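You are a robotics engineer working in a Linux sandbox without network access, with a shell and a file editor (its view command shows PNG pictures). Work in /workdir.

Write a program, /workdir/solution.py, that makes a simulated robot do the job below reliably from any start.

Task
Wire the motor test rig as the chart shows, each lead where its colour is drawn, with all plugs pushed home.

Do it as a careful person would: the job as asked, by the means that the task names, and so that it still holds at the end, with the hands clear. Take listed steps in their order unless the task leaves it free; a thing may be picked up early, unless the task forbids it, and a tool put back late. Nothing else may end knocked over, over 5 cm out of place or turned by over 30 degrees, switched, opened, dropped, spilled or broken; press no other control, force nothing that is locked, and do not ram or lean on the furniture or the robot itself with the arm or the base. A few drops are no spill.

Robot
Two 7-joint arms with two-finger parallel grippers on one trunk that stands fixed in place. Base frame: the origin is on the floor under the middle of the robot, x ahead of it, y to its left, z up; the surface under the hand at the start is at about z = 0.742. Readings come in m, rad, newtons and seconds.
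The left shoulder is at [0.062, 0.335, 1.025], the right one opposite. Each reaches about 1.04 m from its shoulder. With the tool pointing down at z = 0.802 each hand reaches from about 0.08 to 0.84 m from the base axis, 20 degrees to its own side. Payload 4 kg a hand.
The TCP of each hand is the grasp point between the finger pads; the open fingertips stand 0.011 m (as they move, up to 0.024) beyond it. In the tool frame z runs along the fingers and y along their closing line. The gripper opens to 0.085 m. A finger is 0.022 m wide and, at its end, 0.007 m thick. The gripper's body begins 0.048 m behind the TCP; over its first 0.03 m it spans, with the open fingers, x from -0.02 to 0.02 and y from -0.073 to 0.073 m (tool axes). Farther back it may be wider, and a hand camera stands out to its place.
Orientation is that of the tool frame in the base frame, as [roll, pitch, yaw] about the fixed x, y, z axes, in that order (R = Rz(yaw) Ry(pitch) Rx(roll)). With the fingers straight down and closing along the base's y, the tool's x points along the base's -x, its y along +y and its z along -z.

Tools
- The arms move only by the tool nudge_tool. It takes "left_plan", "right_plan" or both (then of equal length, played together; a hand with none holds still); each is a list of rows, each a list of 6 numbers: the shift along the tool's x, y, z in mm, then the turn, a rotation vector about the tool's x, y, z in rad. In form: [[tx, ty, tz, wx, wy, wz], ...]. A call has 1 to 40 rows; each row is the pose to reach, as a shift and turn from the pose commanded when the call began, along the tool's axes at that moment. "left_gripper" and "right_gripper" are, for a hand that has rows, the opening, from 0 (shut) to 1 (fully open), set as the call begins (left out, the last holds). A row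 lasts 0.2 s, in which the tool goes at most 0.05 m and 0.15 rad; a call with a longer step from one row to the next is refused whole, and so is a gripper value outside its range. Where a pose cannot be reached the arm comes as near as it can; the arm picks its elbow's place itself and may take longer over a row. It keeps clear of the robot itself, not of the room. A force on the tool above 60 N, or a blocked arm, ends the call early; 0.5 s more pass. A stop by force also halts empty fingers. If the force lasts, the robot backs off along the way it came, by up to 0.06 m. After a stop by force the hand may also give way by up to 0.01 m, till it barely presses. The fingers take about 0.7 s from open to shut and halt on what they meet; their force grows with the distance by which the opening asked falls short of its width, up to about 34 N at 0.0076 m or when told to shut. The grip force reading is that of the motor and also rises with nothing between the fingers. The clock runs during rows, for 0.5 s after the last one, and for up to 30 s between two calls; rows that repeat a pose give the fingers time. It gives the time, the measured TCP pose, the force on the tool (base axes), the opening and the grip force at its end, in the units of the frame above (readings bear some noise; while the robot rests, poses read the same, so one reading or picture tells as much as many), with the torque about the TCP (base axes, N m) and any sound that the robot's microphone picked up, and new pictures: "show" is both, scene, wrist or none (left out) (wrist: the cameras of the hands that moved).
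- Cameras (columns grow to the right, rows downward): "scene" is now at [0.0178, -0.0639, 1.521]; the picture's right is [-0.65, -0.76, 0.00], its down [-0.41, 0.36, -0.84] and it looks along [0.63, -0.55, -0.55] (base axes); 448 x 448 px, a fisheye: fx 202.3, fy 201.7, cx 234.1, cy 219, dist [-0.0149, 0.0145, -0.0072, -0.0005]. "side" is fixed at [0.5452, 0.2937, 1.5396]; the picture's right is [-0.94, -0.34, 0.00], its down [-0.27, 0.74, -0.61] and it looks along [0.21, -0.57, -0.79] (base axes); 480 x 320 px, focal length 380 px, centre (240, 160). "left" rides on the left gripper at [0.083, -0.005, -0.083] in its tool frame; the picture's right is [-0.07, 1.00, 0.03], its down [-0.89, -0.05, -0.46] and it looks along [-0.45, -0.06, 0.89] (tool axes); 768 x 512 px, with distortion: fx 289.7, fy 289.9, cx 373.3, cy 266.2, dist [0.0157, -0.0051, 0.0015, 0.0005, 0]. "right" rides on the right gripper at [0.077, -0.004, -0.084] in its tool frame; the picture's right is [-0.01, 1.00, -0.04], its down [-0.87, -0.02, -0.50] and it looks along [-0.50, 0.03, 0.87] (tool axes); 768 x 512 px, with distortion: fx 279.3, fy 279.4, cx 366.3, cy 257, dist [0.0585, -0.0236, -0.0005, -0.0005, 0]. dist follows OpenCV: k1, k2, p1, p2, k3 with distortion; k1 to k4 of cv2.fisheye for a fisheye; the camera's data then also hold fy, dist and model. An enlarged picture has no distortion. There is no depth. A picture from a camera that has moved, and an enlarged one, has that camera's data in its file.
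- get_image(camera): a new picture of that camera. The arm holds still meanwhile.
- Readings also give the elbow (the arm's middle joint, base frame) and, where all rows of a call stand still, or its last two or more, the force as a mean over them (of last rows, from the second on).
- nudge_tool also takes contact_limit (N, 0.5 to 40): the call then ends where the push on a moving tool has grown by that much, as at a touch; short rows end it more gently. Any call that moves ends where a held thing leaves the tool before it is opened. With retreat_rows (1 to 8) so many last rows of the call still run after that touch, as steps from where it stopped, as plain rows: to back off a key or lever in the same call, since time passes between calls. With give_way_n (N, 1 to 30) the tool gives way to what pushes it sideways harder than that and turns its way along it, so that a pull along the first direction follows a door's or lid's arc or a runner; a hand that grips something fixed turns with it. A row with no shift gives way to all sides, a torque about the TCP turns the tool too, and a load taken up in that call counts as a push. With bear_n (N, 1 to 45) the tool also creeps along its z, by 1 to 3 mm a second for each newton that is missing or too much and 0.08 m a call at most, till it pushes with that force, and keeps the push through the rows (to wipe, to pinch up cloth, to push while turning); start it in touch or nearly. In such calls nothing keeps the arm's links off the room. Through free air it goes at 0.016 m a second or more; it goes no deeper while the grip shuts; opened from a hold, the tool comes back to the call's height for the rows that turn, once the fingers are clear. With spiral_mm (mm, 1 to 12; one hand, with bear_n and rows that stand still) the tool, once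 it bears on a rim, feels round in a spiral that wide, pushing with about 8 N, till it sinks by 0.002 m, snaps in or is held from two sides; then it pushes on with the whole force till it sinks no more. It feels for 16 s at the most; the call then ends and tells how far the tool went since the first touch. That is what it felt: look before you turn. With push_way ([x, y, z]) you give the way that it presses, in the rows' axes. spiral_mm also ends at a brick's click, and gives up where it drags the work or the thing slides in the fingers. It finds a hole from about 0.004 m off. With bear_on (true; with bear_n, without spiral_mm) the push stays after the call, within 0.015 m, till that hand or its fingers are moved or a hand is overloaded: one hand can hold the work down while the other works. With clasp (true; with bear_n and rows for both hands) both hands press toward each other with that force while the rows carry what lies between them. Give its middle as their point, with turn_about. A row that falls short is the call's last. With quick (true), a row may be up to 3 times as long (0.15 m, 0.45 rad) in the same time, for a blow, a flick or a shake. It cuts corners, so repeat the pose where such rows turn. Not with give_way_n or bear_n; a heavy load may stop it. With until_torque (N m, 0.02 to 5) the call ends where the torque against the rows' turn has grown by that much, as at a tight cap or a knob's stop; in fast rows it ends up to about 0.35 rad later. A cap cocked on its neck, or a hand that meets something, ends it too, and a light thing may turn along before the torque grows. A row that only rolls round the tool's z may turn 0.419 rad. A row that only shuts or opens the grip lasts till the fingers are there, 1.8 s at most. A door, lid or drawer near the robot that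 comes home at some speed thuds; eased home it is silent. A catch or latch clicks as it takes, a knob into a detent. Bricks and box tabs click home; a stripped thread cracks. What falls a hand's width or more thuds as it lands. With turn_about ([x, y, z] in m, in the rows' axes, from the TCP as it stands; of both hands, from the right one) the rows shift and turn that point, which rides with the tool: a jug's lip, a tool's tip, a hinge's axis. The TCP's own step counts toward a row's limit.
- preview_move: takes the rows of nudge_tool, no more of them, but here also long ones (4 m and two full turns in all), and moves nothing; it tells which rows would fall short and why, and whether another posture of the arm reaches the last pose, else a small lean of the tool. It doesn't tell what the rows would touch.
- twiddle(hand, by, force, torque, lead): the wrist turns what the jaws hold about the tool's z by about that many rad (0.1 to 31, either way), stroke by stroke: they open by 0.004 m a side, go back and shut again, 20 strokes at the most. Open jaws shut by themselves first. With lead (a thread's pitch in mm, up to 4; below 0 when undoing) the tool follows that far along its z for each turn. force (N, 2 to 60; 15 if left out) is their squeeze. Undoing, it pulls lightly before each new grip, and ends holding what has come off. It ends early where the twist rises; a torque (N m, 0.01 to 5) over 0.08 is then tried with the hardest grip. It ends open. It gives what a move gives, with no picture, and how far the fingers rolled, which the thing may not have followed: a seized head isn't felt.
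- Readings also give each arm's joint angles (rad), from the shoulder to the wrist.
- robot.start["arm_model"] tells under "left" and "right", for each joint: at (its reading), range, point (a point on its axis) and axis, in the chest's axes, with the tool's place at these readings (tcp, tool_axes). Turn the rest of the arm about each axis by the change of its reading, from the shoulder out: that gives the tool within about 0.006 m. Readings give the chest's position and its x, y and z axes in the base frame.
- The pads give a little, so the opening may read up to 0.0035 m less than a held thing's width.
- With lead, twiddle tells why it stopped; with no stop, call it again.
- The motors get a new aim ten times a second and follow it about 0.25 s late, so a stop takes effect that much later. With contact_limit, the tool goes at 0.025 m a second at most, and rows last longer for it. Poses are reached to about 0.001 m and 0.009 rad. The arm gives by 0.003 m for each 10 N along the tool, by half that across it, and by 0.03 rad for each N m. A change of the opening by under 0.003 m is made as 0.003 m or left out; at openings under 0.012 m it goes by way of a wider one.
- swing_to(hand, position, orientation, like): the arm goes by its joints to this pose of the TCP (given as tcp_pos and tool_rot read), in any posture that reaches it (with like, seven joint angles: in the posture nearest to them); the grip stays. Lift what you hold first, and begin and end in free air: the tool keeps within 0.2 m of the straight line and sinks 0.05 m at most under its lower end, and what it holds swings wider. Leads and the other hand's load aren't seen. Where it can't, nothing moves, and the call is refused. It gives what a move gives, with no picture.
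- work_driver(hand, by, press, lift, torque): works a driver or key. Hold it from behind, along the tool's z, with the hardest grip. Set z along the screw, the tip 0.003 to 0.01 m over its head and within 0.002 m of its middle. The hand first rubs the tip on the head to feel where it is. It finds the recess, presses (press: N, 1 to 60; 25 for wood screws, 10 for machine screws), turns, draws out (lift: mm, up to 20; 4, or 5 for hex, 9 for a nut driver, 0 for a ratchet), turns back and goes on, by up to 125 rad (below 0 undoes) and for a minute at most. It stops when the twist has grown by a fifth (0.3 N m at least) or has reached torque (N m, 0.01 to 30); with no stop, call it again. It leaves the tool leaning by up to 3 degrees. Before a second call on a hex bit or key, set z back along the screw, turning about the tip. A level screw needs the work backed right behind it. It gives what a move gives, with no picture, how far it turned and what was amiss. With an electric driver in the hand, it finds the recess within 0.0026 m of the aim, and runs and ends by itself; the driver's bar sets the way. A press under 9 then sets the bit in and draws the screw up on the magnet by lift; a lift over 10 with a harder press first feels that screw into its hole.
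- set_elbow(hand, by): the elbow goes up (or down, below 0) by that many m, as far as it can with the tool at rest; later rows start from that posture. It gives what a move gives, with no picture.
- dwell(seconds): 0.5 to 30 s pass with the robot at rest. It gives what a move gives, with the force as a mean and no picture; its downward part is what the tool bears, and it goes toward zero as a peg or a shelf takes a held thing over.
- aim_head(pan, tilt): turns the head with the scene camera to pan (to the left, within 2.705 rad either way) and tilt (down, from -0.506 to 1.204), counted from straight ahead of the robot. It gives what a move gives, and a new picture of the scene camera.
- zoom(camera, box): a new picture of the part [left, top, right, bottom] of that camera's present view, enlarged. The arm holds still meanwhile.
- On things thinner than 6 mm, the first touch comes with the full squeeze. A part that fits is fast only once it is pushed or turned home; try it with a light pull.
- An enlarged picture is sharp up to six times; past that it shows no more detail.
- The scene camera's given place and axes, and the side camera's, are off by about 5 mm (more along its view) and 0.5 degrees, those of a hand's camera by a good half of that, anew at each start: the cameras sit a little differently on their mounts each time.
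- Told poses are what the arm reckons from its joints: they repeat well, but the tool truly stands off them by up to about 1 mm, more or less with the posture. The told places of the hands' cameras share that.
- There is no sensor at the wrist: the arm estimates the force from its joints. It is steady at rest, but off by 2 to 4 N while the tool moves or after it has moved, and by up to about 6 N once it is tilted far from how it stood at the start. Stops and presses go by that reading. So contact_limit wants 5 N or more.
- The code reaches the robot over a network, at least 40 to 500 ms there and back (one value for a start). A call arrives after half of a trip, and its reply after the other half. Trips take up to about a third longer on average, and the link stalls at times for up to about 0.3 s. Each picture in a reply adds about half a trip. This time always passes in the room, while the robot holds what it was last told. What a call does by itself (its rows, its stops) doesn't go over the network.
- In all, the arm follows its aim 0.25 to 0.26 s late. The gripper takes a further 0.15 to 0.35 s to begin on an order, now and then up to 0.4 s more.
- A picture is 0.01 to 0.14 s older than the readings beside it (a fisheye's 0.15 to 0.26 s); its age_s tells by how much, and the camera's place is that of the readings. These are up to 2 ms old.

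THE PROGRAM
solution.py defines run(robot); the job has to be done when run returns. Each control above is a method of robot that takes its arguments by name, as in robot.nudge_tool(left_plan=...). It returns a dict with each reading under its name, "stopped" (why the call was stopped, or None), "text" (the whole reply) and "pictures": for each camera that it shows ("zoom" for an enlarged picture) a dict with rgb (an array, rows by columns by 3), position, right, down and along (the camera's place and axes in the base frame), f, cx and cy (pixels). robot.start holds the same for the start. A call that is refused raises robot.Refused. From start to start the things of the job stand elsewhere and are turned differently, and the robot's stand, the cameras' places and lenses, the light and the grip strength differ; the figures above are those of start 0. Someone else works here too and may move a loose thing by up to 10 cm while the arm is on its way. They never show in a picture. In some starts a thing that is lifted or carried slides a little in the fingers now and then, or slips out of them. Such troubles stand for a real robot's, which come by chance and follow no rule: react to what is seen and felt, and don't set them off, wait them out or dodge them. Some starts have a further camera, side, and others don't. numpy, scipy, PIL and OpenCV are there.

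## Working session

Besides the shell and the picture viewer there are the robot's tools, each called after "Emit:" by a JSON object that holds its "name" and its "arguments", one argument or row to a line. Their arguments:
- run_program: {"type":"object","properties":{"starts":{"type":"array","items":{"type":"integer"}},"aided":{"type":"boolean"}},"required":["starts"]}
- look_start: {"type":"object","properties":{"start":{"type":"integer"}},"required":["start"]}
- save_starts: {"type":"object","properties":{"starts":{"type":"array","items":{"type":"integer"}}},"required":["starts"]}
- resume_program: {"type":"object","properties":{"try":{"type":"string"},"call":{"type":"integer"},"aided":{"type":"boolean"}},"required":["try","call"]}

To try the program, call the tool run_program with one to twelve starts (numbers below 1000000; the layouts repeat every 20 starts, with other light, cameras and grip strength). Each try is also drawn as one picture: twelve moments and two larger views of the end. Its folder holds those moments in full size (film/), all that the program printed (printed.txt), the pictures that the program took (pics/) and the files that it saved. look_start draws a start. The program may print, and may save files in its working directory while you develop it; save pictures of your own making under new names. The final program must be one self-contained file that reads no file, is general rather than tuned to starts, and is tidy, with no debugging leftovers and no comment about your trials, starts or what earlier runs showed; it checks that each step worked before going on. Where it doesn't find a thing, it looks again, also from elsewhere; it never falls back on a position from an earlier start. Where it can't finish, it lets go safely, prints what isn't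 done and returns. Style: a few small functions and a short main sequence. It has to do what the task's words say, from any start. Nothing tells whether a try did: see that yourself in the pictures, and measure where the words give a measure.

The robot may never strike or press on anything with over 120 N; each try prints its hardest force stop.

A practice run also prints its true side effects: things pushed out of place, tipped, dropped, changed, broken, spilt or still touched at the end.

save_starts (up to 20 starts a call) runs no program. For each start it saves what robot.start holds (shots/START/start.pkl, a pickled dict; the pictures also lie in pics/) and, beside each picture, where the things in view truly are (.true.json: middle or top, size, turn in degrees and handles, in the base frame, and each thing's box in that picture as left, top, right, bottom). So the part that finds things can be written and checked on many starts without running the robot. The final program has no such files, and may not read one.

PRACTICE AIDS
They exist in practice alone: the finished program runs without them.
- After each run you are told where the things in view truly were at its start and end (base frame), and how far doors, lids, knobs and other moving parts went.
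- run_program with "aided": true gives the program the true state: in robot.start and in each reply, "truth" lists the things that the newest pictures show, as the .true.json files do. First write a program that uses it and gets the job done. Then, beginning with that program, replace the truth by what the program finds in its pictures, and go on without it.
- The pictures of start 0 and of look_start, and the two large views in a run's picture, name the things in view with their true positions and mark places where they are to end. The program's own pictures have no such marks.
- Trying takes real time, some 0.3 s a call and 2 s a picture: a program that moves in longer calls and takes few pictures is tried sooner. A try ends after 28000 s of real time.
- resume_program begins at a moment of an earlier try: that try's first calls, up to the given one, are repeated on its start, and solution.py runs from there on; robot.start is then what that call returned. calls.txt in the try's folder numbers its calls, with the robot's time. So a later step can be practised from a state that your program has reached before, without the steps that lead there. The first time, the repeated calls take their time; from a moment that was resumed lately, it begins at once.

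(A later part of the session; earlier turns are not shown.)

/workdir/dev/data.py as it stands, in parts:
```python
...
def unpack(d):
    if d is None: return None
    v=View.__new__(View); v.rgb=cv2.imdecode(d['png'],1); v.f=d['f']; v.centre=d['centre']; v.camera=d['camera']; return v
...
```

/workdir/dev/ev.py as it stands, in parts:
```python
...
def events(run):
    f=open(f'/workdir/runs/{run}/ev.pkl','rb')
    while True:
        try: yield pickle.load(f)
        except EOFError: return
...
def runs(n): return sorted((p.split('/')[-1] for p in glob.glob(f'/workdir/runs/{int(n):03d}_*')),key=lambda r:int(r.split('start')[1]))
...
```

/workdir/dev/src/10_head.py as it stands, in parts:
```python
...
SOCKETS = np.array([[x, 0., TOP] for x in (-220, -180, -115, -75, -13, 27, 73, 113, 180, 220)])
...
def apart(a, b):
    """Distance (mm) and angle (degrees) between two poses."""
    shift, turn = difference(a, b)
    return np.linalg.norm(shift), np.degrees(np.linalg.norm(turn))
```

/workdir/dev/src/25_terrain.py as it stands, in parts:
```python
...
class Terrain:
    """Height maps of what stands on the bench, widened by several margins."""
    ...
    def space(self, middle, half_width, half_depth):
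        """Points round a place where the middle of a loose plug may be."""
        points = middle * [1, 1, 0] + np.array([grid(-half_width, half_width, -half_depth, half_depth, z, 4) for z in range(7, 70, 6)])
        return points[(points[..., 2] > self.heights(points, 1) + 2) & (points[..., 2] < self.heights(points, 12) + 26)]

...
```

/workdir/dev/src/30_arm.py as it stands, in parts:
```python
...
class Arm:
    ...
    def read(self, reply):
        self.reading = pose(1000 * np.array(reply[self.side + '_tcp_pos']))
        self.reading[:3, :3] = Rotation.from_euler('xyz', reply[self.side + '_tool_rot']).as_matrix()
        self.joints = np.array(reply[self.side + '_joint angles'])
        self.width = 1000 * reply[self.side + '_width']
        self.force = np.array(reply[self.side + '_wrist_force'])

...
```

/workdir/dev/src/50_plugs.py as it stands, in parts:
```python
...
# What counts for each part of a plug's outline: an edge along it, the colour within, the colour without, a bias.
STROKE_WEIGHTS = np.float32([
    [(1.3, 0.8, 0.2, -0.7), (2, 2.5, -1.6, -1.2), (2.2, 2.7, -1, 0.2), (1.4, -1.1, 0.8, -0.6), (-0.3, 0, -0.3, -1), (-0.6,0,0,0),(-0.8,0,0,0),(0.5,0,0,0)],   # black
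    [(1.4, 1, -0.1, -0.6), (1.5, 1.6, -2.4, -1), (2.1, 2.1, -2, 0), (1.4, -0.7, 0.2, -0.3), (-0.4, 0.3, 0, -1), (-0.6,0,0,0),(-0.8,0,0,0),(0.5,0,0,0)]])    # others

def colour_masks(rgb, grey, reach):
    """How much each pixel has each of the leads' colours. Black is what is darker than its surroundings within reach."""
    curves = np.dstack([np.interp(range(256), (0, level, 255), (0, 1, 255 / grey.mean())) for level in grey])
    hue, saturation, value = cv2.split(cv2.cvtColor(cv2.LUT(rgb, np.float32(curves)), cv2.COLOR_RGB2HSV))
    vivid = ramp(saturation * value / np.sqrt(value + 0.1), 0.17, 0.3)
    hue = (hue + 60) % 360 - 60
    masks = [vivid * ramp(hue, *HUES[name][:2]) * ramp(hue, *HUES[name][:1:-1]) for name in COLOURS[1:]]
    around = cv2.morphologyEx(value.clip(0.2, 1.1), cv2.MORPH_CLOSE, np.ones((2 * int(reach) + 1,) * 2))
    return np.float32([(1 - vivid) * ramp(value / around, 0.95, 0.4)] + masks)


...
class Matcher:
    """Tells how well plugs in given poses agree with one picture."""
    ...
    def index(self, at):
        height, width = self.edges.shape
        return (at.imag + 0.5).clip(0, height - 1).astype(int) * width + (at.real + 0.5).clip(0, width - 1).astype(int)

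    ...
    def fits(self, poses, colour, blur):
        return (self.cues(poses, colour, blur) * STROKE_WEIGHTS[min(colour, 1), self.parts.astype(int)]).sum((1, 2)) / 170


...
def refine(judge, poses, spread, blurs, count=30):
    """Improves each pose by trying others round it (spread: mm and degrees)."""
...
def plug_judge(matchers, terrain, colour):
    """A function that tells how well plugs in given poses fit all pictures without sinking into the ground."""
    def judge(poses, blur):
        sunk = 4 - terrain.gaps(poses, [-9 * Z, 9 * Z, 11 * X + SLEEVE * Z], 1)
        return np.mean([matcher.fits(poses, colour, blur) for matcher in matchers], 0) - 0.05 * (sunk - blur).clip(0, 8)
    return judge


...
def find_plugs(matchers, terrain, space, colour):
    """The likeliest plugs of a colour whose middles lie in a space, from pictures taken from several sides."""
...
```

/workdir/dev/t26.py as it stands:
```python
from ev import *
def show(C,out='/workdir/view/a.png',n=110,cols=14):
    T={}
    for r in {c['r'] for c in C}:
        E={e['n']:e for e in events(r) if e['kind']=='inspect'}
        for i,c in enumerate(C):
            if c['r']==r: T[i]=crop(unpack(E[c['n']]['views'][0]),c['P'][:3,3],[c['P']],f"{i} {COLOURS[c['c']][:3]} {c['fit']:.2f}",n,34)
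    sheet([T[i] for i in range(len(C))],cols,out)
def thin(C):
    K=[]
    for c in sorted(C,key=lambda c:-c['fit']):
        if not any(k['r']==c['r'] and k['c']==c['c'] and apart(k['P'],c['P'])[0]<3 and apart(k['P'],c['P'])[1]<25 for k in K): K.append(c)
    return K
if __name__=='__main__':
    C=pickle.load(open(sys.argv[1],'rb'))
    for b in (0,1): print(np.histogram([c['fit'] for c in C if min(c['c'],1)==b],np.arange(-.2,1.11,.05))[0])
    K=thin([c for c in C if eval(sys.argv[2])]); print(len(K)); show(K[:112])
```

View /workdir/view/a.png

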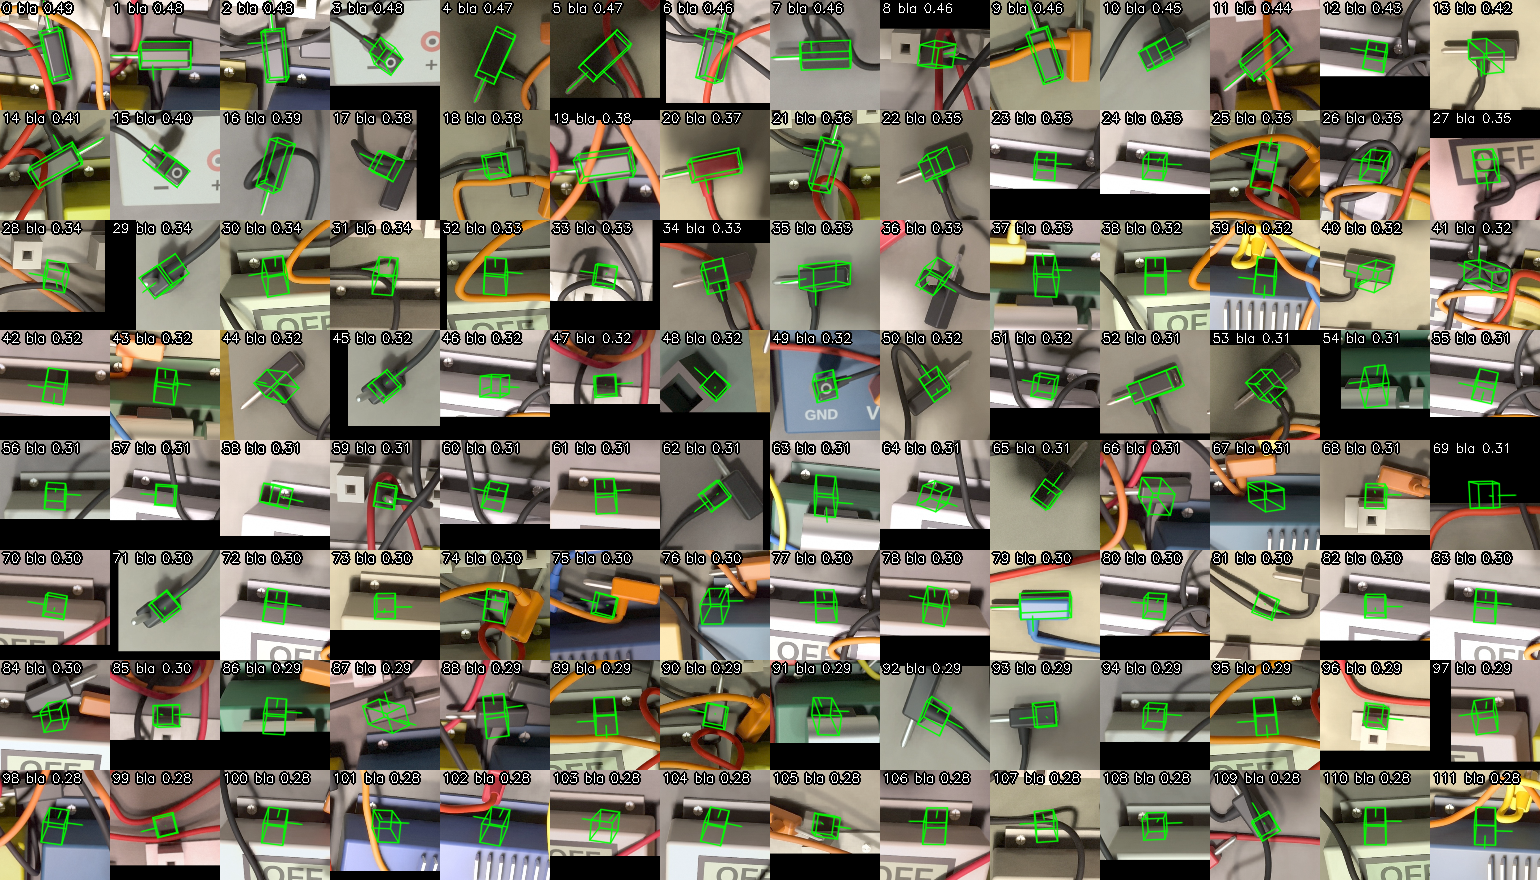

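```bash
cd /workdir/dev; cat > t27.py <<'E'
from t26 import *
from scipy.optimize import minimize
C=sum((pickle.load(open(f,'rb')) for f in sys.argv[1].split(',')),[])
C1=pickle.load(open('c1.pkl','rb'))
TR={}
for c in C1:
    P,col,f=c['old']; d=apart(P,c['P']); up=abs(c['P'][2,2])
    ok=(col==c['c'] and f>0.33 and d[0]<3 and d[1]<25) or (c['fit']>0.378 and up<0.7) or c['fit']>0.5
    ok|= c['r']=='013_start10' and c['n']>700 and c['c']==0 and c['fit']>0.455 and up>0.7
    ok|= c['r']=='013_start5' and c['n'] in (987,1035) and c['c']==3 and d[0]<4 and d[1]<40
    if ok: TR.setdefault((c['r'],c['c']),[]).append((c['n'],c['P']))
def label(c):
    if np.linalg.norm(SOCKETS+15*Z-c['P'][:3,3],axis=1).min()<22: return None
    D=[(apart(P,c['P']),n) for n,P in TR.get((c['r'],c['c']),[])]
    if any(d[0]<2.5 and d[1]<22 for d,n in D): return 1
    if any(d[0]<6 and d[1]<50 for d,n in D): return None
    return 0
for c in C: c['y']=label(c)
W=STROKE_WEIGHTS.copy(); B=[]
for b in (0,1):
    K=[c for c in C if min(c['c'],1)==b and c['y'] is not None]
    F=np.array([np.r_[c['f'].mean(0).ravel(),0.2*c['P'][2,2]**2] for c in K]); y=np.array([c['y'] for c in K]); w0=np.r_[W[b].ravel(),-0.5]
    def loss(w): s=F@w; return np.logaddexp(0,-14*(s[y==1]-.3)).mean()+4*np.logaddexp(0,14*(s[y==0]-.3)).mean()+0.01*((w-w0)**2).sum()+0.3*(np.median(s[y==1])-0.8)**2
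    w=minimize(loss,w0.astype(float)).x
    for v in (w0,w): s=F@v; print(b,(y==1).sum(),'pos',np.sort(s[y==1])[[0,1,2,4,8,16,30]],(y==0).sum(),'neg',np.sort(s[y==0])[[-1,-2,-3,-5,-9,-17,-30,-100]])
    print(w.round(1)); W[b]=w[:-1].reshape(8,4); B.append(w)
for c in C: c['fit']=np.r_[c['f'].mean(0).ravel(),0.2*c['P'][2,2]**2]@B[min(c['c'],1)]
np.save('W.npy',W)
N=thin([c for c in C if c['y']==0])[:42]; Pp=sorted([c for c in C if c['y']==1],key=lambda c:c['fit'])[:28]; show(N+Pp)
E
python3 t27.py c1.pkl
```

```text
0 104 pos [0.24 0.25 0.29 0.31 0.35 0.46 0.52] 1871 neg [0.37 0.36 0.36 0.33 0.3  0.26 0.24 0.19]
0 104 pos [0.21 0.24 0.24 0.33 0.39 0.55 0.68] 1871 neg [0.41 0.37 0.34 0.31 0.27 0.2  0.14 0.08]
[ 1.7  1.5  0.1 -1.   2.4  2.9 -1.5 -1.4  1.8  2.9 -1.4  0.   1.6 -1.4  0.9 -0.3 -0.7  0.3  0.  -1.2 -0.9 -0.2 -0.1 -0.2 -1.3 -0.3  0.2 -0.4  0.4  0.2  0.2 -0.1 -0.5]
1 319 pos [0.4  0.42 0.44 0.44 0.47 0.5  0.56] 309 neg [0.37 0.36 0.35 0.28 0.24 0.19 0.13 0.01]
1 319 pos [0.3  0.31 0.32 0.33 0.41 0.44 0.49] 309 neg [ 0.23  0.21  0.2   0.14  0.08  0.01 -0.06 -0.18]
[ 1.6  1.1 -0.5 -0.8  1.8  2.  -2.5 -1.2  2.2  2.1 -2.  -0.3  1.5 -0.7  0.1 -0.4 -0.4  0.4  0.2 -1.2 -0.7 -0.1  0.  -0.2 -0.9  0.1  0.1 -0.3  0.6  0.   0.  -0.1 -0.7]
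```

View /workdir/view/a.png

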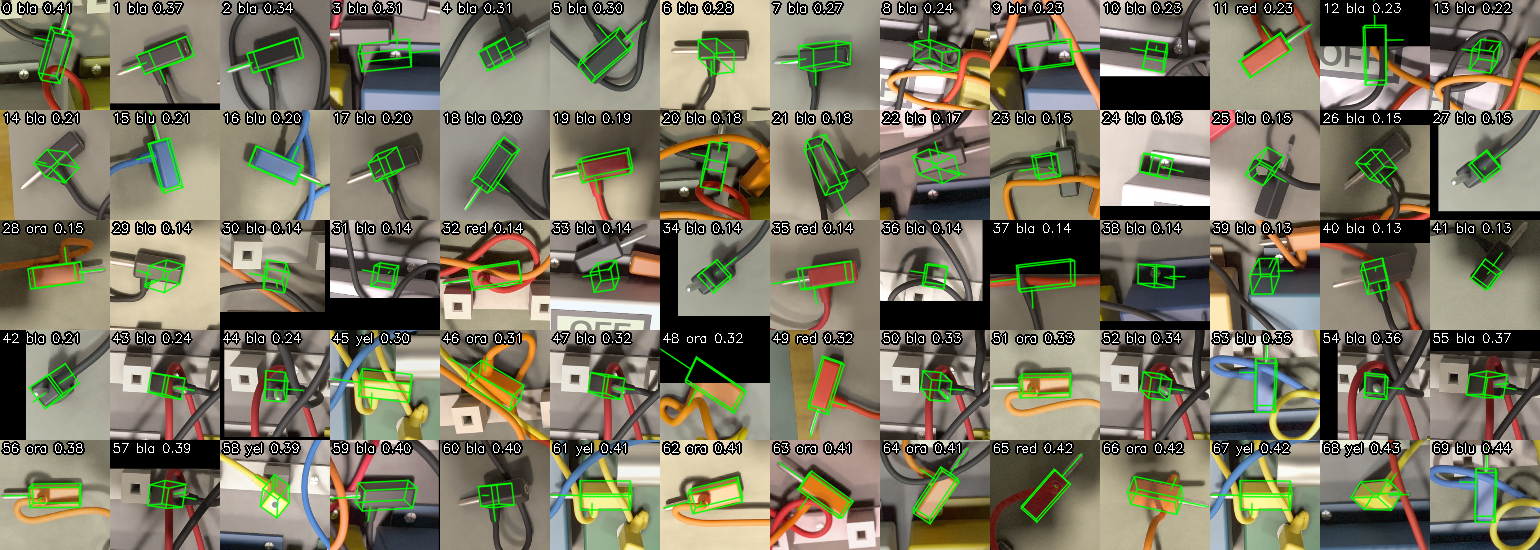

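```bash
cd /workdir/dev; python3 - <<'E'
s=open('src/50_plugs.py').read()
a=s.index('STROKE_WEIGHTS = '); b=s.index('def colour_masks')
s=s[:a]+'''STROKE_WEIGHTS = np.float32([     # for black plugs, for the others
    [(1.7, 1.5, 0.1, -1), (1.6, 1.1, -0.5, -0.7)],      # flank
    [(2.4, 2.9, -1.5, -1.4), (1.8, 2, -2.5, -1.2)],     # end
    [(1.8, 2.9, -1.4, 0), (2.2, 2.1, -2, -0.3)],        # sleeve
    [(1.6, -1.4, 0.9, -0.3), (1.5, -0.7, 0.1, -0.4)],   # pin
    [(-0.7, 0.3, 0, -1.2), (-0.4, 0.4, 0.2, -1.2)],     # inside
    [(-0.9, -0.2, -0.1, -0.2), (-0.7, -0.1, 0, -0.2)],  # past a flank's corner
    [(-1.3, -0.3, 0.2, -0.4), (-0.9, 0.1, 0.1, -0.3)],  # past an end's corner
    [(0.4, 0.2, 0.2, -0.1), (0.6, 0, 0, -0.1)]])        # the ridge that faces the camera


'''+s[b:]
s=s.replace("STROKE_WEIGHTS[min(colour, 1), self.parts.astype(int)]","STROKE_WEIGHTS[self.parts.astype(int), min(colour, 1)]")
s=s.replace('''        return np.mean([matcher.fits(poses, colour, blur) for matcher in matchers], 0) - 0.05 * (sunk - blur).clip(0, 8)
''','''        doubt = 0.05 * (sunk - blur).clip(0, 8) + 0.22 * blur * poses[:, 2, 2] ** 2
        return np.mean([matcher.fits(poses, colour, blur) for matcher in matchers], 0) - doubt
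''')
open('src/50_plugs.py','w').write(s)
E
rm W.npy; cat > t28.py <<'E'
# does the search converge?
from t26 import *
import time
from multiprocessing import Pool
cv2.setNumThreads(1)
def work(r):
    out=[]; T=Terrain()
    for e in [e for e in events(r) if e['kind']=='inspect' and e['plug'][2]>0.27][int(sys.argv[1])::3]:
        tg=e['rough'][0][:3,3]; M=[Matcher(unpack(d),e['grey'],tg) for d in e['views']]; P,c,_=e['plug']; J=plug_judge(M,T,c)
        t=time.time(); F=find_plugs(M,T,T.space(tg,62,48),c); t=time.time()-t
        Q=refine(J,P[None],(1,1,1.5,5,5,4,10),(.7,.5,.5,.3,.3)); k=min(F,key=lambda k:apart(k.pose,P)[0]-20*k.fit)
        out.append(dict(r=r,n=e['n'],P=k.pose,c=c,fit=k.fit,ref=J(Q,.5)[0],Q=Q[0],t=t))
    return out
if __name__=='__main__':
    R=sum(Pool(2).map(work,runs(13),1),[]); d=np.array([c['fit']-c['ref'] for c in R]); print(len(R),np.sort(d)[:14],np.sort(d)[-7:],np.median(d),'t',np.mean([c['t'] for c in R]))
    R.sort(key=lambda c:c['fit']-c['ref']); K=R[:9]+R[-5:]; show(K+[dict(c,P=c['Q'],fit=c['ref']) for c in K])
E
export OMP_NUM_THREADS=1 OPENBLAS_NUM_THREADS=1; time python3 t28.py 0
```

```text
130 [-0.26 -0.03 -0.03 -0.03 -0.02 -0.02 -0.02 -0.01 -0.01 -0.01 -0.01 -0.01 -0.01 -0.01] [0.05 0.06 0.06 0.06 0.07 0.08 0.15] 0.00833746321471096 t 1.7688825020423302
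real	2m16.524s
user	4m6.155s
sys	0m1.183s
```

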